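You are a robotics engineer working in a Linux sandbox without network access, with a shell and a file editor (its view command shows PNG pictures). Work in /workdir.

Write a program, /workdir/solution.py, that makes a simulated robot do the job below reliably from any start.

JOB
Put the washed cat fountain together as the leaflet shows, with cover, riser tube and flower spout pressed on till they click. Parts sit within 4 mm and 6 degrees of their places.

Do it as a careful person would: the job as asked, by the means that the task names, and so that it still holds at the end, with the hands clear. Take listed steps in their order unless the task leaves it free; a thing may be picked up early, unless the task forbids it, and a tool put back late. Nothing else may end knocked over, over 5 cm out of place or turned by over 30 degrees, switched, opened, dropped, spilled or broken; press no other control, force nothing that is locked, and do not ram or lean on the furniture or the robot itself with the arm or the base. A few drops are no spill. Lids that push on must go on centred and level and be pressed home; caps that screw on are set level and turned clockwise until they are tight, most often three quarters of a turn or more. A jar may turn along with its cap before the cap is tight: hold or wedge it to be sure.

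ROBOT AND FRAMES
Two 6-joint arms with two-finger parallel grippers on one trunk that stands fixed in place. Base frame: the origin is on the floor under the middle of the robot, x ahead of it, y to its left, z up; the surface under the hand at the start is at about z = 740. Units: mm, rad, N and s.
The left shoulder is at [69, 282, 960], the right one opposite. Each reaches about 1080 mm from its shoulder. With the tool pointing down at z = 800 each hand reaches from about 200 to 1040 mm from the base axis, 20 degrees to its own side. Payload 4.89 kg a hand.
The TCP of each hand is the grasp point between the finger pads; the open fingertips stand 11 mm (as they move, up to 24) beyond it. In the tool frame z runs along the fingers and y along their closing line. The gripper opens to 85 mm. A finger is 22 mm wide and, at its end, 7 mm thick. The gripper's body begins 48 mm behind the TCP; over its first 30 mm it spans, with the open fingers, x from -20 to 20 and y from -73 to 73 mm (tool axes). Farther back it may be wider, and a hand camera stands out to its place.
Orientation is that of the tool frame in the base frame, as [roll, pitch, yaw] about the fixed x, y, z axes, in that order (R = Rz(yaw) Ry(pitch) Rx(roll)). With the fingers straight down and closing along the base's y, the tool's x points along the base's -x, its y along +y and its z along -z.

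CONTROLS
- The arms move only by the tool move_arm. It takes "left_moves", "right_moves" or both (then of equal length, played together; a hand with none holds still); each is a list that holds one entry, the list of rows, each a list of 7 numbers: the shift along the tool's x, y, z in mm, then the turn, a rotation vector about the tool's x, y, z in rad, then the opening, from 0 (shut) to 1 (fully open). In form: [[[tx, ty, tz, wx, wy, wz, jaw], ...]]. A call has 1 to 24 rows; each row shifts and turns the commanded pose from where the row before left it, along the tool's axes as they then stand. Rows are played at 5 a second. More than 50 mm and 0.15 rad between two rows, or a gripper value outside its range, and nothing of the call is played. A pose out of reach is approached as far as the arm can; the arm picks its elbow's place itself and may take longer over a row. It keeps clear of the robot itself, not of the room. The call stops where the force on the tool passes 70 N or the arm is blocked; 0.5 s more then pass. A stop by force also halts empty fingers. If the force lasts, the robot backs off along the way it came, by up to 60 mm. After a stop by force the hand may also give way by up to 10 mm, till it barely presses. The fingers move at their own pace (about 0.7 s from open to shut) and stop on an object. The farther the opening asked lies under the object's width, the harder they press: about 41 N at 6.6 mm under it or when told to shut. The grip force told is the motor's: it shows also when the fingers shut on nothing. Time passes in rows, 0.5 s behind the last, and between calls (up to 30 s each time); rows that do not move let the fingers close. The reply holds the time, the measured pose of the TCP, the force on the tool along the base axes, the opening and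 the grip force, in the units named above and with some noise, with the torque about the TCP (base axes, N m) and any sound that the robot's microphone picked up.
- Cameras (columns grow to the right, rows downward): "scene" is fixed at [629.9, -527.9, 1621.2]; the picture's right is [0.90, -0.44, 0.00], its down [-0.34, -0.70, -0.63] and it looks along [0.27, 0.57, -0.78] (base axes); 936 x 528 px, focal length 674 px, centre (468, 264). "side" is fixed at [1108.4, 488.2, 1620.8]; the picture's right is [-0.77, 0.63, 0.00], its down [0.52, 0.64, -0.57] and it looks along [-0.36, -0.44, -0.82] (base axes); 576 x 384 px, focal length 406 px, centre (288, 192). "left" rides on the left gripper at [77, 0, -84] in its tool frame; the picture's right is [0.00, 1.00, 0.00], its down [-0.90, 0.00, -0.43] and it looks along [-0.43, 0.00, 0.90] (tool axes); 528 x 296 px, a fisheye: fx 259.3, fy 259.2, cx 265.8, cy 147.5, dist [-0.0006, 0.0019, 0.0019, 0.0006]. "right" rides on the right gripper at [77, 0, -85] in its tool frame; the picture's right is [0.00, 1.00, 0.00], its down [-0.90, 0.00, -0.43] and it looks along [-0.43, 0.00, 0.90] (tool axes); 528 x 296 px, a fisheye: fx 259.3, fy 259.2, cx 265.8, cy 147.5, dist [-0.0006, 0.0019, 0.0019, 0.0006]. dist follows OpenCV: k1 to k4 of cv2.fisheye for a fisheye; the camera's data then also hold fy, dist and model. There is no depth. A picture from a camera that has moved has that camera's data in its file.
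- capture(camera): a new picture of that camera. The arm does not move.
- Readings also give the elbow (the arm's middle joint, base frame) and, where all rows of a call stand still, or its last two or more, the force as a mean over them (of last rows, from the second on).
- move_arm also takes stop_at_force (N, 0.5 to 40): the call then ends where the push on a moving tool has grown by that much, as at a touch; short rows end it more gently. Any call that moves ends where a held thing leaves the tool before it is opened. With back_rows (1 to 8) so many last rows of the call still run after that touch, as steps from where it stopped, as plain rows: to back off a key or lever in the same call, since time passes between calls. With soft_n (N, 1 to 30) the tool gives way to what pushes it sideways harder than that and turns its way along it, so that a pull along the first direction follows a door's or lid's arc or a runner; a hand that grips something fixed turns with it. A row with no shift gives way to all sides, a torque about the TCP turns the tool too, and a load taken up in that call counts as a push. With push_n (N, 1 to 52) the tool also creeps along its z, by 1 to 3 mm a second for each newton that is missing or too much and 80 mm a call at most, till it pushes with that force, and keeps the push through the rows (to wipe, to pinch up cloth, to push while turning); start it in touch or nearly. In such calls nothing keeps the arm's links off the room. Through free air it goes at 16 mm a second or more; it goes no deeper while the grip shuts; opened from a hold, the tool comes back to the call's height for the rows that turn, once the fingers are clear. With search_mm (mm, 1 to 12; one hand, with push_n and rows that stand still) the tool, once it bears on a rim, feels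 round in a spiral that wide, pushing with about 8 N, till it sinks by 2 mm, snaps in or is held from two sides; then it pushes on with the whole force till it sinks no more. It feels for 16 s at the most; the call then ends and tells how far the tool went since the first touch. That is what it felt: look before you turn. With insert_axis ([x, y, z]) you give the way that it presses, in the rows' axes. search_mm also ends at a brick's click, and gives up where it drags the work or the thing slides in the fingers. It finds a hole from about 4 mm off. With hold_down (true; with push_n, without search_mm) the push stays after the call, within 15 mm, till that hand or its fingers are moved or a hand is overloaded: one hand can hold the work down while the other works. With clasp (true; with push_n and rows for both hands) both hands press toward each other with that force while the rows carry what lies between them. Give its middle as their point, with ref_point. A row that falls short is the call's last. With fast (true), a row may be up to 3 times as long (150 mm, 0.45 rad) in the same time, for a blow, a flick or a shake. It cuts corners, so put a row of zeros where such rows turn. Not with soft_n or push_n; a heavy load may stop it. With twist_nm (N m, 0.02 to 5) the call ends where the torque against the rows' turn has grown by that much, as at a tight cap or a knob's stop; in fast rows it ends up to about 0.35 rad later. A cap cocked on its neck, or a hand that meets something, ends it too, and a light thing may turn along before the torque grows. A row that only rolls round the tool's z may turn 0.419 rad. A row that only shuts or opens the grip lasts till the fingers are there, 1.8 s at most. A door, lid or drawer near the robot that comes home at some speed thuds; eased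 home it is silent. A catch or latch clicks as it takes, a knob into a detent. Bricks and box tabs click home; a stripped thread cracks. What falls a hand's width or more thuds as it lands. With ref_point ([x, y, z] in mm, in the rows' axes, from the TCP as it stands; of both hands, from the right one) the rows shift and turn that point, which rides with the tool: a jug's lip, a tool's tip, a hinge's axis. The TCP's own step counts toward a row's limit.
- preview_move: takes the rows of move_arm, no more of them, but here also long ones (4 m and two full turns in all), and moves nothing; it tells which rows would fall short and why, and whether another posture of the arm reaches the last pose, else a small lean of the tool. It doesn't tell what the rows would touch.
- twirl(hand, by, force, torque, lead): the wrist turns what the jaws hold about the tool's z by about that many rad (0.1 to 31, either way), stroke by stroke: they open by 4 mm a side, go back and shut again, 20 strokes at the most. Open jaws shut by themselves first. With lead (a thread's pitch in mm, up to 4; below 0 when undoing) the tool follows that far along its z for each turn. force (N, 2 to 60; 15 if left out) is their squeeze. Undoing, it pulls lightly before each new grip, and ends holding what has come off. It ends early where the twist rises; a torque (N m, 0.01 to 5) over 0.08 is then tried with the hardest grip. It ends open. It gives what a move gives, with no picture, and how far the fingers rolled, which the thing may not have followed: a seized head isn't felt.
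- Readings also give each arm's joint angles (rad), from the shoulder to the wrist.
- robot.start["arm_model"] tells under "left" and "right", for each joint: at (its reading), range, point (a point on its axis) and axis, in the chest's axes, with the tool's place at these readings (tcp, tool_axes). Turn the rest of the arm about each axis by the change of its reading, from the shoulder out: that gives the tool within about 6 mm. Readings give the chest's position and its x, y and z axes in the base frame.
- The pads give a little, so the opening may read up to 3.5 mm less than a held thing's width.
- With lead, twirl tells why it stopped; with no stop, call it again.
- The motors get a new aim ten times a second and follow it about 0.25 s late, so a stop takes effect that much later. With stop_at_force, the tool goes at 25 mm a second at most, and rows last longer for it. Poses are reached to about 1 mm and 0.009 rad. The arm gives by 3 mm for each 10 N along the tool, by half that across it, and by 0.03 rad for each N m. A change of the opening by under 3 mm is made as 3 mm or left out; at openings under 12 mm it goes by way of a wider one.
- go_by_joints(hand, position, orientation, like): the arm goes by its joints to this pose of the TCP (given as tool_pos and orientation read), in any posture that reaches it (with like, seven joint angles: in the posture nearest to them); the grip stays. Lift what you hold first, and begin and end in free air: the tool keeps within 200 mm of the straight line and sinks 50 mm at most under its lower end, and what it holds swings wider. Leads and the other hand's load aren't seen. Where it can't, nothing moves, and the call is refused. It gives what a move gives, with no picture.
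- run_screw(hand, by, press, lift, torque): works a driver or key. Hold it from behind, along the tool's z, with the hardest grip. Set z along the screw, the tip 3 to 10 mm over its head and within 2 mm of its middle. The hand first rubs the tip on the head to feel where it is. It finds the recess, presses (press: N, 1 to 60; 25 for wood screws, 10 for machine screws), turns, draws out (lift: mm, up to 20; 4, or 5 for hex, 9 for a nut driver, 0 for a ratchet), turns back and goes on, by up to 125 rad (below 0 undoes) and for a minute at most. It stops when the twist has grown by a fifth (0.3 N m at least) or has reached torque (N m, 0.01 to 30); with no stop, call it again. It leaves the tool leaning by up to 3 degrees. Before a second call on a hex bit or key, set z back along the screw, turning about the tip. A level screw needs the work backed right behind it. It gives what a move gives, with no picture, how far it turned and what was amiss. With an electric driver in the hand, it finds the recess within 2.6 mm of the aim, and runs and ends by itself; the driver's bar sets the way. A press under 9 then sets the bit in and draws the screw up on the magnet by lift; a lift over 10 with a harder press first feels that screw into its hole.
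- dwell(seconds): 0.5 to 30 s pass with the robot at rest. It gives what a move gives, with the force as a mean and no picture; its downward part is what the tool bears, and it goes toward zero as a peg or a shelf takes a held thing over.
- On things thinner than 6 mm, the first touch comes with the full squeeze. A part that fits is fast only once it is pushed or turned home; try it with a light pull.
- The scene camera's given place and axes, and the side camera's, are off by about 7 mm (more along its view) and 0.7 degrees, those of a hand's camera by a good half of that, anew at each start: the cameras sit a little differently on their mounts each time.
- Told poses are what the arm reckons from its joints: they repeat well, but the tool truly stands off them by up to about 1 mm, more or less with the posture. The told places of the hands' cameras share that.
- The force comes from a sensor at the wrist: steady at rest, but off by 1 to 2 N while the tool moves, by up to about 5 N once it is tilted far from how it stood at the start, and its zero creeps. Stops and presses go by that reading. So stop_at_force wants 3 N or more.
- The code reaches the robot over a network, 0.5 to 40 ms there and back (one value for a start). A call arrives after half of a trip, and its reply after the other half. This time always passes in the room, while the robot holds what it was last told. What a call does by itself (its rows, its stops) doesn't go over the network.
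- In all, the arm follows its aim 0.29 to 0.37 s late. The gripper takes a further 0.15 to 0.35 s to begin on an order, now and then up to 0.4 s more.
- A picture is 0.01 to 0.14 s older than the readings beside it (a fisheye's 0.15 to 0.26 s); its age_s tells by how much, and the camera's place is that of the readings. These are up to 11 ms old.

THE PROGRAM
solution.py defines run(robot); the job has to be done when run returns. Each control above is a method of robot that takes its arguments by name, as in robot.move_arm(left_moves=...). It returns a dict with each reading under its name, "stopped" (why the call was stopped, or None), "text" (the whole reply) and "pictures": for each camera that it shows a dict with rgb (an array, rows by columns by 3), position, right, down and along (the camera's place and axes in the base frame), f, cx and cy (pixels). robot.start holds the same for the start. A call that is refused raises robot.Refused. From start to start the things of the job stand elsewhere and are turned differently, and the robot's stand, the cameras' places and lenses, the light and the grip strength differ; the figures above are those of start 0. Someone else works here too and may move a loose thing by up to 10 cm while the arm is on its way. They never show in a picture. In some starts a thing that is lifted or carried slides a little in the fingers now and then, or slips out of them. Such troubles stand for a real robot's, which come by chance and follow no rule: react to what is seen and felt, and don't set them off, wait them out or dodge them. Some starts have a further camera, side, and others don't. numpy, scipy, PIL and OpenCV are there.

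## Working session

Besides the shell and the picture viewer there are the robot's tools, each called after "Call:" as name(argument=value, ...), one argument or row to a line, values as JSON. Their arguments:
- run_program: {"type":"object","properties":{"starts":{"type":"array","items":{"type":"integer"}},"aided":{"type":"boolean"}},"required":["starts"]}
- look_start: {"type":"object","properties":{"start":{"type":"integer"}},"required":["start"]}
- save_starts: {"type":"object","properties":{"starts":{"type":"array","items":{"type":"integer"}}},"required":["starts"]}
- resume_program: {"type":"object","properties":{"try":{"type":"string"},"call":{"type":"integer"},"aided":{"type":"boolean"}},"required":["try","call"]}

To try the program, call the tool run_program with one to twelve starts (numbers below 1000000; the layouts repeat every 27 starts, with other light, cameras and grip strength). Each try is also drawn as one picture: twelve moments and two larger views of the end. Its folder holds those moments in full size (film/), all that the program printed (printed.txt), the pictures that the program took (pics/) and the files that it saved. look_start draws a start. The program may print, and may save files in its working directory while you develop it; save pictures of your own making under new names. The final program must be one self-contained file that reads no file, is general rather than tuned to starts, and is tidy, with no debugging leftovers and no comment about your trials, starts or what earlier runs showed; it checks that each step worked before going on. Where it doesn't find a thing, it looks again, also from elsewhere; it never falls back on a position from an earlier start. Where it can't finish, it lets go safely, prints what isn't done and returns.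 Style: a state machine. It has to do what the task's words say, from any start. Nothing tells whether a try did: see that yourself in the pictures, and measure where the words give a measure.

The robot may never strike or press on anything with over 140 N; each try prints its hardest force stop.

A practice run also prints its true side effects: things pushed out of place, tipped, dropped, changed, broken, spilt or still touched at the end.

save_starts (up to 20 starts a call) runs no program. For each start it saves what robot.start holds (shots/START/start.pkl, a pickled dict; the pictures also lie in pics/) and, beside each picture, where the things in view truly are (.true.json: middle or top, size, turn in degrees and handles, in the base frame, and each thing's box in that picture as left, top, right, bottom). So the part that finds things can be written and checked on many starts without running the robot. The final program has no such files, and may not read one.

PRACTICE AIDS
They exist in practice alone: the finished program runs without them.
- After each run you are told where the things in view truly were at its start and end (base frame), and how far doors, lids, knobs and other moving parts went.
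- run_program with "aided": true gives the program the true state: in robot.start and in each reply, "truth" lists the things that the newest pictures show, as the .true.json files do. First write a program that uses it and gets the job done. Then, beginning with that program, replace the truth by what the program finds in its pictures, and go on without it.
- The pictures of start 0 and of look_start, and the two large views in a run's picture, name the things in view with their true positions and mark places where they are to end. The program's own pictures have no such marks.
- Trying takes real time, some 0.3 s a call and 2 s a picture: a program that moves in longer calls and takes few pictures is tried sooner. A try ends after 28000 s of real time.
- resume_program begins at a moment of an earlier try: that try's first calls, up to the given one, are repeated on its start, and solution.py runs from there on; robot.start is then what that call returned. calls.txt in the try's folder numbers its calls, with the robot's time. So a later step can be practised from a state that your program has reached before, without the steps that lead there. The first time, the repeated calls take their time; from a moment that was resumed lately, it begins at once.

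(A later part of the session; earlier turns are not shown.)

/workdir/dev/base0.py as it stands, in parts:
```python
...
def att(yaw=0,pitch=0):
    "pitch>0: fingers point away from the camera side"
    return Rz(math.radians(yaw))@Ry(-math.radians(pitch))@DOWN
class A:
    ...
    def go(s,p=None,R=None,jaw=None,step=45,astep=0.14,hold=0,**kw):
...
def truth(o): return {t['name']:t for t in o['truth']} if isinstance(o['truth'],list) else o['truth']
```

```bash
cd /workdir; cut -c1-260 runs/007_start1/printed.txt
```

```text
p [700.  199.7 900.4]
[0, 0, 0] [700.1, 199.9, 900.0] [3.142, 0.0, -3.142] 2.7
[0, 0, 0] [700.0, 200.0, 900.0] [3.142, 0.0, -3.142] 3.5
[0.3, 0, 0] [700.0, 200.0, 900.0] [3.142, 0.0, -3.142] 4.2
[0.3, 0, 0] [700.0, 200.0, 900.0] [3.142, 0.0, -3.142] 5.0
[0.3, 0, 0] [698.7, 200.4, 900.0] [3.142, 0.0, -3.142] 5.8
[0, 0.3, 0] [698.8, 200.3, 899.9] [3.142, 0.0, -3.142] 6.6
[0, 0.3, 0] [698.7, 200.3, 899.9] [3.142, 0.0, -3.142] 7.4
[0, 0, 0] [698.7, 200.3, 899.9] [3.142, 0.0, -3.142] 8.2
[-0.9, -0.6, 0] [699.8, 199.9, 899.9] [3.142, 0.0, -3.142] 9.0
[0, 0, 0] [699.8, 200.0, 900.0] [3.142, 0.0, -3.142] 9.8
fountain pump grip [748.9 158.4 784.4] 36.1 [ 0.7  0.4 -0.4]
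STOPPED stopped in row 16 (left hand): the force on the tool changed by as much as was asked; the commanded pose now lies on the row's line, as far along as the tool got
fountain pump touch foot z 756.8 [-0.9        -0.1         3.76375461] [ 0.5  0.  -0.3] {'stopped': "stopped in row 16 (left hand): the force on the tool changed by as much as was asked; the commanded pose now lies on the row's line, as far along as the tool g
  push 8 foot z 756.6 [-0.6        -0.3         3.56375461] [-0.7  0.8  5.5] 29.0 {'stopped': None}
   {'name': 'fountain pump', 'centre': [728.0, -70.0, 770.0], 'size': [44.0, 36.0, 29.0], 'yaw': 81.0, 'tilt': 0, 'foot_top_z': [756.0, 785.0]} [728.0, -70.0, 779.0]
pump impeller grip [790.3 280.4 795.3] 17.2 [0.6 0.  0.2]
STOPPED stopped in row 15 (left hand): the force on the tool changed by as much as was asked; the commanded pose now lies on the row's line, as far along as the tool got
pump impeller touch foot z 764.5 [-0.7        -0.8         4.47688543] [0.5 0.3 0.8] {'stopped': "stopped in row 15 (left hand): the force on the tool changed by as much as was asked; the commanded pose now lies on the row's line, as far along as the tool got"
  push 6 foot z 764.4 [-0.5        -1.          4.37688543] [-0.7  1.4  5.9] 50.7 {'stopped': None}
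   {'name': 'pump impeller', 'centre': [727.0, -71.0, 779.0], 'size': [21.0, 21.0, 30.0], 'yaw': -45.0, 'tilt': 0, 'foot_top_z': [764.0, 793.0]} [728.0, -70.0, 779.0]
impeller cover grip [910.  101.3 777.4] 31.9 [0.1 0.5 0.4]
STOPPED stopped in row 15 (left hand): the force on the tool changed by as much as was asked; the commanded pose now lies on the row's line, as far along as the tool got
impeller cover touch foot z 783.5 [0.2        0.2        4.51548509] [-0.6 -0.1  1.6] {'stopped': "stopped in row 15 (left hand): the force on the tool changed by as much as was asked; the commanded pose now lies on the row's line, as far along as the tool got
  push 8 foot z 783.3 [ 0.7        -0.2         4.31548509] [ 0.3 -0.1  7.3] 69.1 {'stopped': None}
  push 15 foot z 783.1 [ 0.7        -0.6         4.11548509] [-0.8  0.6 14.6] 71.3 {'stopped': None}
  push 25 foot z 782.7 [ 1.3        -1.1         3.71548509] [-1.5  0.4 24.8] 73.5 {'stopped': None}
  push 35 foot z 778.2 [ 1.4        -1.2        -0.78451491] [-4.1  1.9 35.6] 75.7 {'stopped': None, 'heard': 'snap'}
  push 45 foot z 777.4 [ 1.2        -0.7        -1.58451491] [-7.   4.6 44.7] 77.9 {'stopped': None}
   {'name': 'impeller cover', 'centre': [728.0, -70.0, 795.0], 'size': [32.0, 31.0, 25.0], 'yaw': 101.0, 'tilt': 0, 'foot_top_z': [782.0, 807.0]} [728.0, -71.0, 779.0]
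riser tube grip [831.8 245.9 806. ] 16.1 [ 0.4  0.5 -0.7]
STOPPED stopped in row 16 (left hand): the force on the tool changed by as much as was asked; the commanded pose now lies on the row's line, as far along as the tool got
riser tube touch foot z 798.4 [0.5       0.1       3.4298266] [0.3 0.3 1.5] {'stopped': "stopped in row 16 (left hand): the force on the tool changed by as much as was asked; the commanded pose now lies on the row's line, as far along as the tool got", 'stoppe
  push 8 foot z 798.4 [ 1.        -0.3        3.4298266] [0.1 0.2 7.7] 98.0 {'stopped': None}
  push 15 foot z 798.2 [0.9       0.        3.2298266] [-0.3 -0.2 15.6] 100.2 {'stopped': None}
  push 25 foot z 796.8 [ 1.1       -0.7        1.8298266] [-2.2  1.  25.2] 102.3 {'stopped': None, 'heard': 'snap'}
  push 35 foot z 793.7 [ 1.8       -1.2       -1.2701734] [-0.8 -0.2 32. ] 104.5 {'stopped': None}
  push 45 foot z 780.5 [  2.4        -1.3       -14.4701734] [-2.6  0.6 41.5] 106.7 {'stopped': None}
   {'name': 'riser tube', 'centre': [728.0, -71.0, 827.0], 'size': [16.0, 16.0, 59.0], 'yaw': -83.0, 'tilt': 0, 'foot_top_z': [797.0, 856.0]} [728.0, -71.0, 779.0]
drinking dish grip [ 913.7 -278.   791.4] 29.9 [-0.6 -0.7  0.2]
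STOPPED stopped in row 17 (right hand): the force on the tool changed by as much as was asked; the commanded pose now lies on the row's line, as far along as the tool got
drinking dish touch foot z 800.4 [ 0.4        -0.2         0.35976096] [-0.5 -1.7  0.3] {'stopped': "stopped in row 17 (right hand): the force on the tool changed by as much as was asked; the commanded pose now lies on the row's line, as far along as the tool 
  push 8 foot z 799.3 [ 0.5         0.         -0.74023904] [ 0.4 -1.1  7.6] 130.7 {'stopped': None}
   {'name': 'drinking dish', 'centre': [728.0, -70.0, 817.0], 'size': [172.0, 172.0, 35.0], 'yaw': -89.0, 'tilt': 0, 'foot_top_z': [800.0, 835.0]} [728.0, -71.0, 779.0]
carbon filter ring grip [ 974.7 -112.4  771.8] 58.1 [-2.4 -0.5  2.7]
STOPPED stopped in row 17 (right hand): the force on the tool changed by as much as was asked; the commanded pose now lies on the row's line, as far along as the tool got
carbon filter ring touch foot z 804.1 [ 0.66047283  0.60761566 -3.93582981] [-1.4 -0.3  0.9] {'stopped': "stopped in row 17 (right hand): the force on the tool changed by as much as was asked; the commanded pose now lies on the row's line, as far along as the 
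  push 8 foot z 804.1 [ 0.56047283  0.10761566 -3.93582981] [-2.2  0.   8.1] 150.7 {'stopped': None}
   {'name': 'carbon filter ring', 'centre': [728.0, -70.0, 811.0], 'size': [58.0, 58.0, 16.0], 'yaw': -45.0, 'tilt': 0, 'foot_top_z': [803.0, 819.0]} [728.0, -71.0, 779.0]
flower spout grip [917.6 331.1 778.2] 0.0 [1.  0.4 0.4]
STOPPED stopped in row 15 (left hand): the force on the tool changed by as much as was asked; the commanded pose now lies on the row's line, as far along as the tool got
flower spout touch foot z 851.8 [ 0.7        -0.3         4.84534649] [0.9 0.4 1.3] {'stopped': "stopped in row 15 (left hand): the force on the tool changed by as much as was asked; the commanded pose now lies on the row's line, as far along as the tool got",
  push 8 foot z 851.7 [ 0.5        -0.4         4.74534649] [0.9 0.8 7.6] 172.7 {'stopped': None}
  push 15 foot z 851.6 [ 0.9        -1.2         4.64534649] [ 0.3  0.4 14.5] 174.9 {'stopped': None}
  push 25 foot z 851.5 [ 1.8        -1.4         4.54534649] [-0.4 -0.6 24.9] 177.1 {'stopped': None}
  push 35 foot z 851.3 [ 2.         -1.7         4.34534649] [-0.7 -0.2 34.8] 179.3 {'stopped': None}
  push 45 foot z 851.1 [ 2.4        -2.          4.14534649] [-0.7 -1.2 45.3] 181.5 {'stopped': None}
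   {'name': 'flower spout', 'centre': [843.0, 285.0, 763.0], 'size': [52.0, 52.0, 26.0], 'yaw': -105.0, 'tilt': 0, 'foot_top_z': [750.0, 776.0]} [728.0, -70.0, 779.0]
```

```bash
cd /workdir
cat > dev/p1_geometry.py <<'E'
import math
from dataclasses import dataclass, field

import cv2
import numpy as np
from scipy.spatial.transform import Rotation

X, Y, Z = np.eye(3)
TABLE_Z = 740.0


# --------------------------------------------------------------------------
# Frames (lengths in mm, angles in degrees unless named otherwise)
# --------------------------------------------------------------------------

def turn(axis, degrees):
    """Rotation matrix about a unit axis; an array of angles gives a stack of them."""
    return Rotation.from_rotvec(np.multiply.outer(np.radians(degrees), axis)).as_matrix()


def wrap(degrees, period=360.0):
    return (degrees + period / 2) % period - period / 2


def unit(v):
    return v / np.maximum(np.linalg.norm(v, axis=-1, keepdims=True), 1e-9)


def bearing(v):
    return np.degrees(np.arctan2(v[..., 1], v[..., 0]))


def attitude(yaw, pitch):
    """Tool axes with a level closing line. Pitch 0 points straight down; a positive
    pitch swings the fingers toward the yaw direction, away from the hand's camera."""
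    return turn(Z, yaw) @ turn(Y, -np.asarray(pitch, float)) @ np.diag([-1.0, 1.0, -1.0])


class Pose:
    """A rigid placement."""

    def __init__(self, p=(0, 0, 0), R=np.eye(3)):
        self.p, self.R = np.array(p, float), np.array(R, float)

    def __matmul__(self, other):
        return Pose(self.apply(other.p), self.R @ other.R)

    def inverse(self):
        return Pose(-self.p @ self.R, self.R.T)

    def apply(self, points):
        return np.asarray(points) @ self.R.T + self.p

    def local(self, points):
        return (np.asarray(points) - self.p) @ self.R

    def shifted(self, by):
        return Pose(self.p + by, self.R)

    @property
    def axis(self):
        return self.R[:, 2]

    @property
    def tilt(self):
        return math.degrees(math.acos(np.clip(self.R[2, 2], -1, 1)))

    @property
    def yaw(self):
        return float(bearing(self.R[:, 0]))


# --------------------------------------------------------------------------
# Shapes: used to find things in pictures and to keep the arms clear of them
# --------------------------------------------------------------------------

class Section:
    """Flat polygons with their signed distance held in a raster."""

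    def __init__(self, polygons, cell=0.25, margin=80.0):
        self.polygons = [np.array(p, float) for p in polygons]
        corners = np.vstack(self.polygons)
        self.cell, self.low, self.high = cell, corners.min(0) - margin, corners.max(0) + margin
        inside = np.zeros(((self.high - self.low) / cell + 2).astype(int)[::-1], np.uint8)
        for polygon in self.polygons:
            cv2.fillPoly(inside, [np.rint((polygon - self.low) / cell).astype(np.int32)], 1)
        self.raster = cell * (cv2.distanceTransform(1 - inside, cv2.DIST_L2, 5)
                              - cv2.distanceTransform(inside, cv2.DIST_L2, 5) + inside)

    def distance(self, u, v):
        cu, cv = np.clip(u, self.low[0], self.high[0]), np.clip(v, self.low[1], self.high[1])
        d = self.raster[((cv - self.low[1]) / self.cell + 0.5).astype(int),
                        ((cu - self.low[0]) / self.cell + 0.5).astype(int)]
        return np.where(d > 0, np.sqrt(d * d + (u - cu) ** 2 + (v - cv) ** 2), d)


def along_line(a, b, spacing):
    """Evenly spaced points inside a segment, each with the segment's direction."""
    a, b = np.asarray(a, float), np.asarray(b, float)
    n = max(1, round(np.linalg.norm(b - a) / spacing))
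    return a + np.outer((np.arange(n) + 0.5) / n, b - a), np.tile(unit(b - a), (n, 1))


class Lathe:
    """A solid turned about z from a closed (radius, height) profile."""

    def __init__(self, colour, profile):
        self.colour, self.profile = colour, np.array(profile, float)
        self.section = Section([self.profile, self.profile * (-1, 1)])
        r, z = self.profile.T
        self.hull = np.vstack([np.c_[r * math.cos(a), r * math.sin(a), z]
                               for a in np.radians(range(0, 360, 15))])

    def distance(self, points):
        return self.section.distance(np.hypot(points[..., 0], points[..., 1]), points[..., 2])

    def edges(self, eye, spacing):
        """Rims, and the flanks' contour lines as seen from the eye."""
        for (r, z), (r2, z2) in zip(self.profile, np.roll(self.profile, -1, 0)):
            if r > 0:
                a = np.linspace(0, 2 * math.pi, max(12, round(2 * math.pi * r / spacing)), endpoint=False)
                yield (np.c_[r * np.cos(a), r * np.sin(a), np.full_like(a, z)],
                       np.c_[-np.sin(a), np.cos(a), 0 * a])
            if r > 0 and z2 - z > 2:
                cosine = (r + (eye[2] - z) * (r2 - r) / (z2 - z)) / max(math.hypot(*eye[:2]), 1e-6)
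                for side in (-1, 1) if abs(cosine) < 1 else ():
                    a = math.atan2(eye[1], eye[0]) + side * math.acos(cosine)
                    out = np.array([math.cos(a), math.sin(a), 0])
                    yield along_line(r * out + z * Z, r2 * out + z2 * Z, spacing)


class Prism:
    """Flat polygons drawn out along z."""

    def __init__(self, colour, polygons, bottom, top, cell=0.25):
        self.colour, self.bottom, self.top = colour, bottom, top
        self.section = Section(polygons, cell)
        flat = np.vstack(self.section.polygons)
        self.hull = np.vstack([np.c_[flat, np.full(len(flat), z)] for z in (bottom, top)])

    def distance(self, points):
        d = self.section.distance(points[..., 0], points[..., 1])
        h = np.maximum(self.bottom - points[..., 2], points[..., 2] - self.top)
        return np.where((d > 0) & (h > 0), np.hypot(d, h), np.maximum(d, h))

    def edges(self, eye, spacing):
        """Both outlines, and the upright edges that are sharp or form a contour."""
        for polygon in self.section.polygons:
            sides = np.roll(polygon, -1, 0) - polygon
            ends = np.cumsum(np.linalg.norm(sides, axis=1))
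            at = np.arange(spacing / 2, ends[-1], spacing)
            k, ways = np.searchsorted(ends, at), unit(sides)
            flat = polygon[k] + sides[k] - (ends[k] - at)[:, None] * ways[k]
            for z in (self.bottom, self.top):
                yield np.c_[flat, np.full(len(k), z)], np.c_[ways[k], np.zeros(len(k))]
            facing = np.sum((eye[:2] - polygon) * ways[:, ::-1] * (1, -1), 1) > 0
            sharp = np.sum(ways * np.roll(ways, 1, 0), 1) < 0.6
            for corner in polygon[sharp | (facing != np.roll(facing, 1))]:
                yield along_line((*corner, self.bottom), (*corner, self.top), spacing)


class Shape:
    """A thing made of solids, with its origin under its middle and z up."""

    def __init__(self, *solids):
        self.solids = solids
        self.hull = np.vstack([s.hull for s in solids])
        self.middle = (self.hull.min(0) + self.hull.max(0)) / 2
        self.radius = np.linalg.norm(self.hull - self.middle, axis=1).max()
        self.height = self.hull[:, 2].max()

    def distance(self, points):
        return np.min([s.distance(points) for s in self.solids], 0)

    def first_hit(self, eye, through, step=0.8):
        """For rays from the eye: how far past each point the shape is first met, and which solid."""
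        way = unit(through - eye)
        nearest = np.sum((self.middle - through) * way, 1)
        travel = nearest - self.radius
        solid = np.full(len(through), -1)
        live = np.arange(len(through))
        while len(live):
            d = np.array([s.distance(through[live] + travel[live, None] * way[live]) for s in self.solids])
            hit = d.min(0) < -0.1
            solid[live[hit]] = d.argmin(0)[hit]
            travel[live[~hit]] += np.maximum(d.min(0)[~hit], step)
            live = live[~hit & (travel[live] < nearest[live] + self.radius)]
        return np.where(solid >= 0, travel, np.inf), solid


def rectangle(length, width, corner=0.0, centre=(0, 0)):
    """An anticlockwise rectangle with rounded corners."""
    angles = np.radians(np.linspace(0, 90, 6) if corner else [45])
    return np.array([(centre[0] + sx * (length / 2 - corner) + corner * math.cos(a + k * math.pi / 2),
                      centre[1] + sy * (width / 2 - corner) + corner * math.sin(a + k * math.pi / 2))
                     for k, (sx, sy) in enumerate(((1, 1), (-1, 1), (-1, -1), (1, -1))) for a in angles])


def repeated(points, times):
    """Flat points repeated evenly round the origin."""
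    return np.vstack([np.array(points) @ turn(Z, 360 * k / times)[:2, :2].T for k in range(times)])
E
cat > dev/p2_shapes.py <<'E'


def petal(centre, radius, spread):
    a = np.radians(np.linspace(-spread, spread, 14, endpoint=False))
    return np.c_[centre + radius * np.cos(a), radius * np.sin(a)]


BASIN = Shape(
    Lathe("blue", [(0, 0), (80, 0), (86, 58), (83, 58), (78, 6), (0, 6)]),
    Prism("blue", [rectangle(3, 20, centre=(x, 0)) for x in (-25, 25)]
          + [rectangle(28, 3, centre=(0, y)) for y in (-21, 21)], 6, 13))
PUMP = Shape(
    Prism("dark", [rectangle(44, 36, 4)], 0, 26),
    Lathe("dark", [(8, 26), (11, 26), (11, 29), (8, 29)]),
    Lathe("black", [(0, 26), (8, 26), (8, 28.9), (0, 28.9)]))
IMPELLER = Shape(
    Lathe("dark", [(0, 0), (6.5, 0), (6.5, 21), (0, 21)]),
    Prism("orange", [repeated([(10.5, -1.7), (10.5, 1.7), (1.7, 1.7)], 4)], 21.5, 29.5))
COVER = Shape(
    Lathe("green", [(12, 0), (16, 0), (16, 15.5), (4.5, 15.5), (4.5, 25), (0, 25), (0, 13), (12, 13)]))
TUBE = Shape(
    Lathe("white", [(5.5, 0), (8, 0), (8, 51), (4.5, 51), (4.5, 59), (0, 59), (0, 11), (5.5, 11)]))
DISH = Shape(
    Lathe("white", [(10, 0), (76, 0), (78, 8), (86, 8), (86, 11), (75, 11), (73, 3), (15, 3), (15, 35), (10, 35)]))
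RING = Shape(
    Lathe("dark", [(16.5, 0), (29, 0), (29, 16), (16.5, 16)]))
FLOWER = Shape(
    Lathe("pink", [(5.5, 0), (12, 0), (12, 12), (0, 12), (0, 10), (5.5, 10)]),
    Prism("pink", [repeated(petal(16.5, 9.5, 90), 6)], 12, 16),
    Lathe("yellow", [(0, 16), (9, 16), (9, 23), (7, 26), (0, 26)]))
E
cat > dev/p4_arm.py <<'E'


# --------------------------------------------------------------------------
# Arms
# --------------------------------------------------------------------------

def tip_reach(width):
    """How far the fingertips stand beyond the TCP at an opening."""
    return 24.0 - 13.0 * (np.clip(width, 0, 85) / 85.0) ** 2.2


class Linkage:
    """Closed-form elbow-up kinematics of one arm, sized from the robot's own arm model."""

    def __init__(self, model, chest):
        point, axis = np.array(model["point"]), np.array(model["axis"])
        across = axis[1]

        def in_plane(v):
            return np.linalg.norm(v - (v @ across) * across)

        self.shoulder = point[0] + chest
        self.upper, self.fore = in_plane(point[3] - point[1]), in_plane(point[4] - point[3])
        self.upper_offset, self.wrist_offset = (point[[1, 5]] - point[0]) @ across
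        self.wrist = (point[6] - point[5]) @ axis[5] * np.sign(axis[5] @ (point[6] - point[5]))
        self.tool = (np.array(model["tcp"]) - point[5]) @ np.array(model["tool_axes"])[2]
        self.roll_limit = math.degrees(min(np.abs(model["range"][6])))

    def solve(self, p, R):
        """For stacked tool poses: the slack in reach, the wrist's roll and points along the links."""
        z = R[:, :, 2]
        centre = p - self.tool * z
        out = centre - self.shoulder
        heading = np.radians(bearing(out)) - np.arcsin(np.clip(self.wrist_offset / np.hypot(*out[:, :2].T), -1, 1))
        ahead = np.c_[np.cos(heading), np.sin(heading), 0 * heading]
        across = np.cross(Z, ahead)
        link = unit(np.cross(z, across))
        wrist = centre - self.wrist * link
        forward, up = np.sum((wrist - self.shoulder) * ahead, 1), wrist[:, 2] - self.shoulder[2]
        span = np.hypot(forward, up)
        rise = np.arctan2(up, forward) + np.arccos(np.clip(
            (span ** 2 + self.upper ** 2 - self.fore ** 2) / (2 * span * self.upper), -1, 1))
        elbow = self.shoulder + self.upper * (np.cos(rise)[:, None] * ahead + np.sin(rise)[:, None] * Z)
        roll = np.degrees(np.arctan2(np.sum(link * R[:, :, 1], 1), -np.sum(link * R[:, :, 0], 1)))
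        upper_side = self.upper_offset * across
        chain = np.stack([self.shoulder + upper_side, elbow + upper_side, elbow,
                          wrist - self.wrist_offset * across, wrist, centre], 1)
        return self.upper + self.fore - span, roll, chain
E
cat > dev/t_kin.py <<'E'
import pickle
for f in ('p1_geometry','p4_arm'): exec(open(f'dev/{f}.py').read())
for s in (0,22):
    d=pickle.load(open(f'shots/{s}/start.pkl','rb'))
    for side in ('left','right'):
        L=Linkage(d['arm_model'][side],np.array(d['chest position']))
        R=Rotation.from_euler('xyz',d[side+'_orientation']).as_matrix()
        sl,roll,ch=L.solve(np.array([d[side+'_tool_pos']]),R[None])
        print({k:np.round(v,1) for k,v in vars(L).items()},sl,np.radians(roll),ch[0,2].round(),d[side+'_elbow'],d[side+'_joint angles'])
E
python3 dev/t_kin.py
```

```text
{'shoulder': array([ 60.2, 420. , 960. ]), 'upper': np.float64(425.0), 'fore': np.float64(392.1), 'upper_offset': np.float64(-138.0), 'wrist_offset': np.float64(-134.0), 'wrist': np.float64(100.0), 'tool': np.float64(242.0), 'roll_limit': np.float64(175.0)} [299.76835094] [0.06532683] [  90.  422. 1384.] [91.2, 414.8, 1383.9] [-0.066, 0.072, 0.0, 1.772, 1.843, 1.571, -0.066]
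{'shoulder': array([  60.2, -420. ,  960. ]), 'upper': np.float64(425.0), 'fore': np.float64(392.0), 'upper_offset': np.float64(138.0), 'wrist_offset': np.float64(134.0), 'wrist': np.float64(100.0), 'tool': np.float64(242.1), 'roll_limit': np.float64(175.0)} [254.45049309] [0.30749029] [ 129. -398. 1379.] [126.0, -391.1, 1379.0] [0.311, 0.169, 0.0, 1.623, 1.794, 1.571, 0.307]
{'shoulder': array([ 59.9, 420.1, 959.9]), 'upper': np.float64(425.0), 'fore': np.float64(392.0), 'upper_offset': np.float64(-138.0), 'wrist_offset': np.float64(-134.0), 'wrist': np.float64(100.0), 'tool': np.float64(242.0), 'roll_limit': np.float64(175.0)} [196.86532786] [-0.20508019] [ 166.  398. 1371.] [165.0, 391.1, 1371.1] [0.208, 0.258, 0.0, 1.421, 1.681, 1.571, 0.204]
{'shoulder': array([  59.9, -419.9,  959.9]), 'upper': np.float64(425.0), 'fore': np.float64(392.0), 'upper_offset': np.float64(138.0), 'wrist_offset': np.float64(133.9), 'wrist': np.float64(100.0), 'tool': np.float64(242.0), 'roll_limit': np.float64(175.0)} [221.90047739] [-0.23700858] [ 177. -448. 1368.] [178.1, -440.9, 1367.9] [-0.237, 0.286, 0.0, 1.511, 1.798, 1.571, -0.237]
```

```bash
cd /workdir; cat > dev/p3_vision.py <<'E'


# --------------------------------------------------------------------------
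# Pictures
# --------------------------------------------------------------------------

def sample(image, pixels):
    """Bilinear look-up at (..., 2) pixel positions."""
    flat = pixels.reshape(-1, 2).astype(np.float32)
    grid = np.resize(flat, (len(flat) // 1024 + 1, 1024, 2))
    values = cv2.remap(image, grid, None, cv2.INTER_LINEAR, borderMode=cv2.BORDER_REPLICATE)
    return values.reshape(-1, *image.shape[2:])[:len(flat)].reshape(pixels.shape[:-1] + image.shape[2:])


class Mount:
    """How a camera truly sits, as a shift and a turn (rad) from its told place."""

    def __init__(self):
        self.error = np.zeros(6)

    def pose(self):
        return Pose(self.error[:3], Rotation.from_rotvec(self.error[3:]).as_matrix())


class View:
    """One picture with its camera."""

    def __init__(self, picture, mount, blockers=()):
        self.rgb = np.asarray(picture["rgb"], np.float32)
        self.told = Pose(picture["position"], Rotation.from_matrix(
            np.array([picture[k] for k in ("right", "down", "along")]).T).as_matrix())
        self.mount, self.blockers = mount, blockers
        self.focal = np.array([picture["f"], picture.get("fy", picture["f"])])
        self.centre = np.array([picture["cx"], picture["cy"]]) - 0.5
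        self.fisheye = picture.get("dist") if picture.get("model") == "fisheye" else None
        self.tones = {}

    @property
    def pose(self):
        return self.told @ self.mount.pose()

    def image_of(self, c):
        """Pixels of points given in the camera's own axes."""
        if self.fisheye is None:
            return c[..., :2] / np.maximum(c[..., 2:], 1.0) * self.focal + self.centre
        r = np.maximum(np.hypot(c[..., 0], c[..., 1]), 1e-9)
        a = np.arctan2(r, c[..., 2])
        a = a * np.polyval([*self.fisheye[::-1], 1.0], a * a)
        return c[..., :2] * (a / r)[..., None] * self.focal + self.centre

    def project(self, points):
        return self.image_of(self.pose.local(points))

    def shows(self, pixels, border=3):
        height, width = self.rgb.shape[:2]
        inside = np.all((pixels > border) & (pixels < (width - 1 - border, height - 1 - border)), -1)
        if self.fisheye is not None:
            inside &= np.linalg.norm(pixels - self.centre, axis=-1) < 0.5 * width
        return inside
E
cat dev/base0.py dev/p1_geometry.py dev/p4_arm.py > solution.py; cat >> solution.py <<'E'
def run(robot):
    T=truth(robot.start)
    H={s:A(robot,s) for s in ('left','right')}
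    K={s:Linkage(robot.start['arm_model'][s],np.array(robot.start['chest position'])) for s in H}
    log=[]
    def look(side,n,yaw,pit,dist,off=0):
        c=np.array(T[n]['centre']); R=att(yaw,pit)
        a=math.radians(25.5+off); d=np.array([-math.sin(a),0,math.cos(a)])
        p=c-R@(np.array([77,0,-84.])+dist*d)
        sl,roll,_=K[side].solve(p[None],R[None])
        cam=p+R@np.array([77,0,-84.])
        if sl[0]<10 or abs(roll[0])>165 or p[2]<825 or cam[2]<845 or p[0]>1020 or cam[0]>1030: print('skip',n,yaw,pit,p.round(),sl); return
        H[side].go(p,R,hold=2); o=robot.capture(camera=side)
        log.append((n,side,o['pictures'][side],truth(o).get(n),H[side].p,H[side].R,H[side].w))
    for side,names in (('left',('fountain basin','fountain pump','pump impeller','riser tube','flower spout','impeller cover')),('right',('fountain basin','drinking dish','carbon filter ring'))):
        for n in names:
            c=T[n]['centre']; H[side].go([c[0]-60,c[1],900],att())
            d={'fountain basin':185,'drinking dish':185}.get(n,150)
            for yaw,pit,off in ((-80,0,-8),(-80,30,-15),(-35,-15,0),(0,0,-12),(0,35,-18),(35,-15,0),(35,20,-10),(80,0,-8),(80,35,-18)):
                look(side,n,yaw,pit,d+(25 if pit>25 else 0),off)
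            H[side].go([c[0]-60,c[1],900],att())
        H[side].go([550,400 if side=='left' else -400,1000],att())
    pickle.dump(log,open('geo_data.pkl','wb'))
E
```

```text
(no output)
```

Call:
run_program(
  starts=[1],
  aided=true,
)

```text
start 1: the program ran to its end; ended at 174 s after 124 calls; force stops 0; side effects: none; picture: runs/008_start1/film.png
truly, at the start (base frame, mm): fountain basin middle [728.0, -70.0, 779.0], turned -99.0 degrees; fountain pump middle [749.0, 158.0, 764.0], turned -80.0 degrees; pump impeller middle [790.0, 281.0, 765.0], turned -45.0 degrees; drinking dish middle [914.0, -278.0, 767.0], turned -92.0 degrees; carbon filter ring middle [979.0, -112.0, 758.0], turned -44.0 degrees; impeller cover middle [910.0, 102.0, 762.0], turned 103.0 degrees; riser tube middle [831.0, 246.0, 779.0], turned -88.0 degrees; flower spout middle [917.0, 331.0, 763.0], turned -105.0 degrees
truly, at the end (base frame, mm): fountain basin middle [728.0, -70.0, 779.0], turned -99.0 degrees; fountain pump middle [749.0, 158.0, 764.0], turned -80.0 degrees; pump impeller middle [790.0, 281.0, 765.0], turned -45.0 degrees; drinking dish middle [914.0, -278.0, 767.0], turned -92.0 degrees; carbon filter ring middle [979.0, -112.0, 758.0], turned -44.0 degrees; impeller cover middle [910.0, 102.0, 762.0], turned 103.0 degrees; riser tube middle [831.0, 246.0, 779.0], turned -88.0 degrees; flower spout middle [932.0, 256.0, 763.0], turned -107.0 degrees; tea towel middle [386.0, 765.0, 882.0], its own corners [[216.0, 874.0, 880.0], [218.0, 870.0, 882.0], [225.0, 871.0, 883.0], [229.0, 871.0, 886.0]], 27% lying open
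skip fountain basin -35 -15 [743. -81. 860.] [-2.03956213]
skip fountain basin 80 35 [ 723. -100.  909.] [-13.37498535]
skip fountain pump -80 0 [755. 127. 823.] [166.51947294]
skip fountain pump -35 -15 [770. 143. 810.] [94.22975764]
skip fountain pump 35 -15 [770. 173. 810.] [128.66977197]
skip fountain pump 80 0 [755. 189. 823.] [188.73712704]
skip pump impeller -80 0 [796. 250. 824.] [165.30517543]
skip pump impeller -35 -15 [811. 266. 811.] [93.31587654]
skip pump impeller 35 -15 [811. 296. 811.] [110.6070733]
skip pump impeller 80 0 [796. 312. 824.] [176.99021299]
skip flower spout -80 0 [923. 300. 822.] [49.41146781]
skip flower spout -35 -15 [938. 316. 809.] [-21.71453309]
skip flower spout 0 0 [959. 331. 825.] [16.4812416]
skip flower spout 35 -15 [938. 346. 809.] [-12.53449441]
skip flower spout 80 0 [923. 362. 822.] [55.87242205]
skip impeller cover -80 0 [916.  71. 821.] [-3.83785658]
skip impeller cover -35 -15 [931.  87. 808.] [-76.17113767]
skip impeller cover 0 0 [952. 102. 824.] [-27.07842673]
skip impeller cover 35 -15 [931. 117. 808.] [-41.50912559]
skip impeller cover 80 0 [916. 133. 821.] [18.09674377]
skip impeller cover 80 35 [909.  95. 866.] [-27.66484442]
skip drinking dish -35 -15 [ 929. -289.  848.] [-13.90924412]
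skip drinking dish 35 -15 [ 929. -267.  848.] [-28.17392357]
skip carbon filter ring -80 0 [ 985. -143.  817.] [-44.37969332]
skip carbon filter ring -80 30 [ 978. -107.  857.] [-77.33686729]
skip carbon filter ring -35 -15 [1000. -127.  804.] [-105.24388006]
skip carbon filter ring 0 0 [1021. -112.  820.] [-88.93120573]
skip carbon filter ring 35 -15 [1000.  -97.  804.] [-136.71478789]
skip carbon filter ring 80 0 [985. -81. 817.] [-64.28556032]
```

```bash
cd /workdir; ls runs/008_start1; python3 -c "
import pickle
L=pickle.load(open('runs/008_start1/geo_data.pkl','rb'))
for i,l in enumerate(L): print(i,l[0][-6:],l[1][0],l[3] and l[3]['centre'],end='; ')
"
```

```text
calls.txt
film
film.png
geo_data.pkl
pics
printed.txt
solution.py
0  basin l [728.0, -70.0, 779.0]; 1  basin l [728.0, -70.0, 779.0]; 2  basin l [728.0, -70.0, 779.0]; 3  basin l [728.0, -70.0, 779.0]; 4  basin l [728.0, -70.0, 779.0]; 5  basin l [728.0, -70.0, 779.0]; 6  basin l [728.0, -70.0, 779.0]; 7 n pump l [749.0, 158.0, 764.0]; 8 n pump l [749.0, 158.0, 764.0]; 9 n pump l [749.0, 158.0, 764.0]; 10 n pump l [749.0, 158.0, 764.0]; 11 n pump l [749.0, 158.0, 764.0]; 12 peller l [790.0, 281.0, 765.0]; 13 peller l [790.0, 281.0, 765.0]; 14 peller l [790.0, 281.0, 765.0]; 15 peller l [790.0, 281.0, 765.0]; 16 peller l [790.0, 281.0, 765.0]; 17 r tube l [831.0, 246.0, 779.0]; 18 r tube l [831.0, 246.0, 779.0]; 19 r tube l [831.0, 246.0, 779.0]; 20 r tube l [831.0, 246.0, 779.0]; 21 r tube l [831.0, 246.0, 779.0]; 22 r tube l [831.0, 246.0, 779.0]; 23 r tube l [831.0, 246.0, 779.0]; 24 r tube l [831.0, 246.0, 779.0]; 25 r tube l [831.0, 246.0, 779.0]; 26  spout l [917.0, 331.0, 763.0]; 27  spout l [917.0, 331.0, 763.0]; 28  spout l [932.0, 260.0, 763.0]; 29  spout l [932.0, 256.0, 763.0]; 30  cover l [910.0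, 102.0, 762.0]; 31  cover l [910.0, 102.0, 762.0]; 32  cover l [910.0, 102.0, 762.0]; 33  basin r [728.0, -70.0, 779.0]; 34  basin r [728.0, -70.0, 779.0]; 35  basin r [728.0, -70.0, 779.0]; 36  basin r [728.0, -70.0, 779.0]; 37  basin r [728.0, -70.0, 779.0]; 38  basin r [728.0, -70.0, 779.0]; 39  basin r [728.0, -70.0, 779.0]; 40  basin r [728.0, -70.0, 779.0]; 41  basin r [728.0, -70.0, 779.0]; 42 g dish r [914.0, -278.0, 767.0]; 43 g dish r [914.0, -278.0, 767.0]; 44 g dish r [914.0, -278.0, 767.0]; 45 g dish r [914.0, -278.0, 767.0]; 46 g dish r [914.0, -278.0, 767.0]; 47 g dish r [914.0, -278.0, 767.0]; 48 g dish r [914.0, -278.0, 767.0]; 49 r ring r [979.0, -112.0, 758.0]; 50 r ring r [979.0, -112.0, 758.0]; 51 r ring r [979.0, -112.0, 758.0]; 
```

```bash
cd /workdir; cat >> dev/p3_vision.py <<'E'

    def hidden(self, points, things=()):
        """Which points lie behind the robot's own body or behind one of the placed shapes."""
        eye = self.pose.p
        covered = np.zeros(len(points), bool)
        if len(self.blockers):
            way, length = unit(points - eye), np.linalg.norm(points - eye, axis=1)
            centres, radii = self.blockers[:, :3] - eye, self.blockers[:, 3] + 1.0
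            along = way @ centres.T
            covered = np.any((np.sum(centres ** 2, 1) - along ** 2 < radii ** 2)
                             & (along > 0) & (along < length[:, None]), 1)
        for shape, pose in things:
            covered |= shape.first_hit(pose.local(eye), pose.local(points))[0] < -2.0
        return covered

    def tone(self, colour):
        """A picture that is high where a thing of that colour is, and varies little with the light."""
        if colour not in self.tones:
            r, g, b = cv2.split(np.log(cv2.GaussianBlur(self.rgb, (0, 0), 0.7) + 12.0))
            self.tones[colour] = {
                "blue": lambda: b - r, "green": lambda: g - (r + b) / 2, "yellow": lambda: g - b,
                "pink": lambda: 1.5 * ((r + b) / 2 - g), "orange": lambda: r - g,
                "white": lambda: 2 * b - r, "dark": lambda: -(r + g + b) / 3, "black": lambda: -(r + g + b) / 3,
            }[colour]()
        return self.tones[colour]


class Outline:
    """Points on those edges of a placed shape that a view should show."""

    def __init__(self, shape, pose, view, things=(), pixels_apart=3.0):
        eye = pose.local(view.pose.p)
        pixel = np.linalg.norm(eye - shape.middle) / view.focal[0]
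        spacing = max(pixels_apart * pixel, shape.radius / 25)
        points, ways = map(np.vstack, zip(*(e for s in shape.solids for e in s.edges(eye, spacing))))
        across = np.cross(ways, unit(points - eye))
        aside = max(0.8, 0.8 * pixel) * unit(across)
        travel, solid = shape.first_hit(eye, np.vstack([points, points - aside, points + aside]))
        (own, before, beyond), (_, inner, outer) = travel.reshape(3, -1), solid.reshape(3, -1)
        flip = beyond < before
        inner, outer = np.where(flip, outer, inner), np.where(flip, inner, outer)
        ways[flip] *= -1
        names = np.array([s.colour for s in shape.solids] + [""])
        placed = pose.apply(points)
        keep = (own > -2.5) & (inner >= 0) & (np.linalg.norm(across, axis=1) > 0.3)
        self.total = max(1, int(keep.sum()))
        keep &= view.shows(view.project(placed))
        keep[keep] = ~view.hidden(placed[keep], things)
        self.view, self.points, self.ways = view, points[keep], ways[keep]
        self.colour = names[inner][keep]
        self.contrasts = (names[inner] != names[outer])[keep]

    def in_picture(self, pose):
        """The points' pixels and outward normals."""
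        pixels = self.view.project(pose.apply(self.points))
        way = unit(self.view.project(pose.apply(self.points + 0.1 * self.ways)) - pixels)
        return pixels, way[:, ::-1] * (1, -1)

    def tone_drop(self, pixels, normals):
        """How much each point's own colour falls off outward, at (points, k, 2) pixels."""
        drop = np.zeros(pixels.shape[:-1])
        for colour in set(self.colour):
            rows = self.colour == colour
            tone, out = self.view.tone(colour), 1.5 * normals[rows, None]
            drop[rows] = sample(tone, pixels[rows] - out) - sample(tone, pixels[rows] + out)
        return drop

    def seek(self, pose, reach):
        """Edges in the picture along each normal: pixels, normals, offsets and strengths (0 to 1)."""
        pixels, normals = self.in_picture(pose)
        steps = np.arange(-reach - 1.5, reach + 1.6, 0.5)
        probes = pixels[:, None] + steps[:, None] * normals[:, None]
        colours = sum(sample(self.view.rgb, probes + k * normals[:, None, ::-1] * (1, -1)) for k in (-1, 0, 1)) / 3
        slope = np.linalg.norm(colours[:, 4:] + colours[:, 3:-1] - colours[:, 1:-3] - colours[:, :-4], axis=2)
        slope /= 3.5 * (colours.mean((1, 2))[:, None] + 25.0)
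        low, mid, high = slope[:, :-2], slope[:, 1:-1], slope[:, 2:]
        peak = (mid >= low) & (mid > high)
        offsets = steps[3:-3] + 0.25 * (high - low) / np.where(peak, 2 * mid - low - high, np.inf)
        strength = peak * np.clip((mid - 0.02) / 0.08, 0, 1)
        gate = np.clip(self.tone_drop(probes[:, 3:-3], normals) / 0.15, 0, 1)
        return pixels, normals, offsets, strength * np.where(self.contrasts[:, None], gate, 0.5)


@dataclass
class Match:
    """A shape fitted to pictures: its pose, the share of its outline found and the share in view."""
    pose: Pose
    score: float
    seen: float


def fit(shape, guess, views, spread, axes=np.eye(3), things=(), mount=None, reaches=(5, 3, 2)):
    """Move a shape till its edges lie on those in the views.

    spread: how far the guess may be off along and about the axes (mm and degrees).
    mount: a camera mount to be found along with the pose.
    """
    sigma = np.r_[spread[:3], np.radians(spread[3:]), [4.0] * 3, [0.008] * 3]
    state = np.r_[np.zeros(6), mount.error if mount else np.zeros(6)]
    free = 12 if mount else 6
    pivot = guess.apply(shape.middle)

    def placed():
        R = Rotation.from_rotvec(axes @ state[3:6]).as_matrix()
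        return Pose(pivot + axes @ state[:3] + R @ (guess.p - pivot), R @ guess.R)

    for reach in reaches:
        outlines = [Outline(shape, placed(), view, things) for view in views]
        found = [(o, *o.seek(placed(), reach)) for o in outlines if len(o.points) > 5]
        for width in np.linspace(0.6 * reach, 0.3 * reach, 4):
            pose = placed()
            normal, rhs = np.diag(sigma ** -2.0), -state / sigma ** 2
            for outline, pixels, normals, offsets, strength in found:
                camera, points = outline.view.pose, pose.apply(outline.points)
                c = camera.local(points)
                now = outline.view.image_of(c)
                misses = offsets - np.sum((now - pixels) * normals, 1)[:, None]
                weights = strength * np.exp(-0.5 * (misses / width) ** 2)
                total = weights.sum(1)
                miss = np.sum(weights * misses, 1) / (total + 1e-9)
                slope = np.stack([np.sum((outline.view.image_of(c + 0.1 * e) - now) * normals, 1) / 0.1
                                  for e in (X, Y, Z)], 1)
                world = slope @ camera.R.T
                J = np.c_[world @ axes, np.cross(points - pose.apply(shape.middle), world) @ axes,
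                          -slope, -np.cross(c, slope)]
                weight = np.minimum(total, 1.0)
                normal += J.T @ (J * weight[:, None])
                rhs += J.T @ (weight * miss)
            state[:free] += np.linalg.solve(normal[:free, :free], rhs[:free])
            if mount:
                mount.error = state[6:].copy()

    pose, scores = placed(), []
    for outline, *_ in found:
        _, _, offsets, strength = outline.seek(pose, 2)
        hits = np.max(strength * np.clip(2.0 - np.abs(offsets) / 0.8, 0, 1), 1)[outline.contrasts]
        scores.append(hits.sum() / max(len(hits), 8))
    seen = np.mean([len(o.points) / o.total for o in outlines])
    return Match(pose, float(np.mean(scores)) if scores else 0.0, float(seen))
E
cat > dev/lib.py <<'E'
import pickle, sys, glob, json, time, os
for f in sorted(glob.glob('/workdir/dev/p[0-9]*.py')): exec(compile(open(f).read(),f,'exec'))
np.set_printoptions(precision=2,suppress=True,linewidth=160)
def overlay(view,shape,pose,half=None,sc=4,things=(),size=360,draw=True):
    c=view.project(pose.apply(shape.middle)); 
    if half is None: half=1.15*shape.radius*view.focal[0]/np.linalg.norm(view.pose.p-pose.apply(shape.middle))
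    sc=size/2/half
    M=np.array([[sc,0,size/2-sc*c[0]],[0,sc,size/2-sc*c[1]]])
    im=cv2.warpAffine((255*(view.rgb/255)**0.75).astype(np.uint8),M,(size,size),flags=cv2.INTER_CUBIC)[...,::-1].copy()
    if draw:
        o=Outline(shape,pose,view,things)
        if len(o.points):
            px,n=o.in_picture(pose)
            for p,ct in zip(px*sc+M[:,2],o.contrasts): cv2.circle(im,tuple(int(round(v*8)) for v in p),8,(0,0,255) if ct else (255,255,0),-1,cv2.LINE_AA,3)
    return im
def grid(ims,cols,out='/workdir/v/m.png'):
    h=max(i.shape[0] for i in ims); w=max(i.shape[1] for i in ims)
    M=np.zeros((-(-len(ims)//cols)*h,cols*w,3),np.uint8)
    for k,i in enumerate(ims): M[k//cols*h:k//cols*h+i.shape[0],k%cols*w:k%cols*w+i.shape[1]]=i
    cv2.imwrite(out,M)
SH={'fountain basin':BASIN,'fountain pump':PUMP,'pump impeller':IMPELLER,'impeller cover':COVER,'riser tube':TUBE,'drinking dish':DISH,'carbon filter ring':RING,'flower spout':FLOWER}
E
cat > dev/t_geo.py <<'E'
exec(open('/workdir/dev/lib.py').read())
L=pickle.load(open('runs/008_start1/geo_data.pkl','rb'))
# model-free hand-eye calibration from SIFT matches (epipolar residuals)
from scipy.optimize import least_squares
def rays(v,px):
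    d=(px-v.centre)/v.focal; td=np.linalg.norm(d,axis=1); t=td.copy()
    for _ in range(5): t=td/np.polyval([*v.fisheye[::-1],1.0],t*t)
    return np.c_[d/td[:,None]*np.sin(t)[:,None],np.cos(t)]
def calib(pics,half=0.5):
    m=Mount(); V=[View(p,m) for p in pics]
    for v in V: v.centre=v.centre+0.5-half
    sift=cv2.SIFT_create(contrastThreshold=0.01,enable_precise_upscale=True); F=[]
    for v in V:
        k,d=sift.detectAndCompute(cv2.cvtColor(v.rgb.astype(np.uint8),cv2.COLOR_RGB2GRAY),None); F.append((rays(v,np.array([q.pt for q in k])),d,np.array([q.size for q in k])))
    bf=cv2.BFMatcher(); P=[]
    for i in range(len(V)):
        for j in range(i):
            if np.linalg.norm(V[i].told.p-V[j].told.p)<30: continue
            mm=[a for a,b in bf.knnMatch(F[i][1],F[j][1],k=2) if a.distance<0.7*b.distance and F[i][2][a.queryIdx]<8]
            if len(mm)>3: P.append((i,j,F[i][0][[a.queryIdx for a in mm]],F[j][0][[a.trainIdx for a in mm]]))
    def res(x):
        m.error=x*[1,1,1,.01,.01,.01]; ps=[v.pose for v in V]; out=[]
        for i,j,a,b in P:
            a=a@ps[i].R.T; b=b@ps[j].R.T; t=unit(ps[i].p-ps[j].p); na=np.cross(t,a); nb=np.cross(t,b)
            out.append(259*np.sum(na*b,1)/np.sqrt(np.sum(na**2,1)+np.sum(nb**2,1)))
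        return np.concatenate(out)
    x=np.zeros(6)
    for s in (4,1.5,0.5): x=least_squares(res,x,loss='cauchy',f_scale=s).x
    r=res(x); print(len(r),(abs(r)<1).sum(),np.median(abs(r)),x)
    return m
if __name__=='__main__':
    M={s:calib([l[2] for l in L if l[1]==s]) for s in ('left','right')}
    pickle.dump({s:M[s].error for s in M},open('v/mount1.pkl','wb'))
E
python3 dev/t_geo.py
cat > dev/t_geo2.py <<'E'
exec(open('/workdir/dev/lib.py').read())
L=pickle.load(open('runs/008_start1/geo_data.pkl','rb'))
M={}
for s,e in pickle.load(open('v/mount1.pkl','rb')).items(): M[s]=Mount(); M[s].error=e
L=[l for i,l in enumerate(L) if i not in (28,29)]
ims=[];P={}
for n in sys.argv[2:]:
    n=[k for k in SH if k.endswith(n)][0]; sh=SH[n]
    ls=[l for l in L if l[0]==n]; t=ls[0][3]; V=[View(l[2],M[l[1]]) for l in ls]
    g=Pose([*t['centre'][:2],750],turn(Z,t['yaw']))
    t0=time.time(); m=fit(sh,g,V,(5,5,.01,.01,.01,10)); print(n,m.pose.p,round(m.pose.yaw,1),t['centre'],t['yaw'],round(m.score,2),round(m.seen,2),round(time.time()-t0,2))
    k=int(sys.argv[1])
    for i in np.linspace(0,len(V)-1,k).round().astype(int): ims.append(overlay(V[i],sh,m.pose,size=1800//k))
grid(ims,k)
E
python3 dev/t_geo2.py 5 pump impeller cover tube spout ring
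```

```text
15506 3385 30.79380927600759 [-1.96 -1.55  1.4  -0.89 -0.58  0.15]
6408 1193 35.09619750081372 [-0.49  0.7  -2.55 -0.53  0.06  0.25]
fountain pump [748.6  158.18 750.  ] -80.5 [749.0, 158.0, 764.0] -80.0 0.64 1.0 0.29
pump impeller [790.13 280.32 750.  ] -44.8 [790.0, 281.0, 765.0] -45.0 0.68 1.0 0.19
impeller cover [908.44 101.39 750.  ] 94.5 [910.0, 102.0, 762.0] 103.0 0.6 1.0 0.09
riser tube [831.06 245.55 750.  ] -90.5 [831.0, 246.0, 779.0] -88.0 0.76 1.0 0.28
flower spout [915.49 331.49 750.  ] -104.4 [917.0, 331.0, 763.0] -105.0 0.53 1.0 0.11
carbon filter ring [ 978.32 -112.31  750.  ] -56.1 [979.0, -112.0, 758.0] -44.0 0.31 1.0 0.11
```

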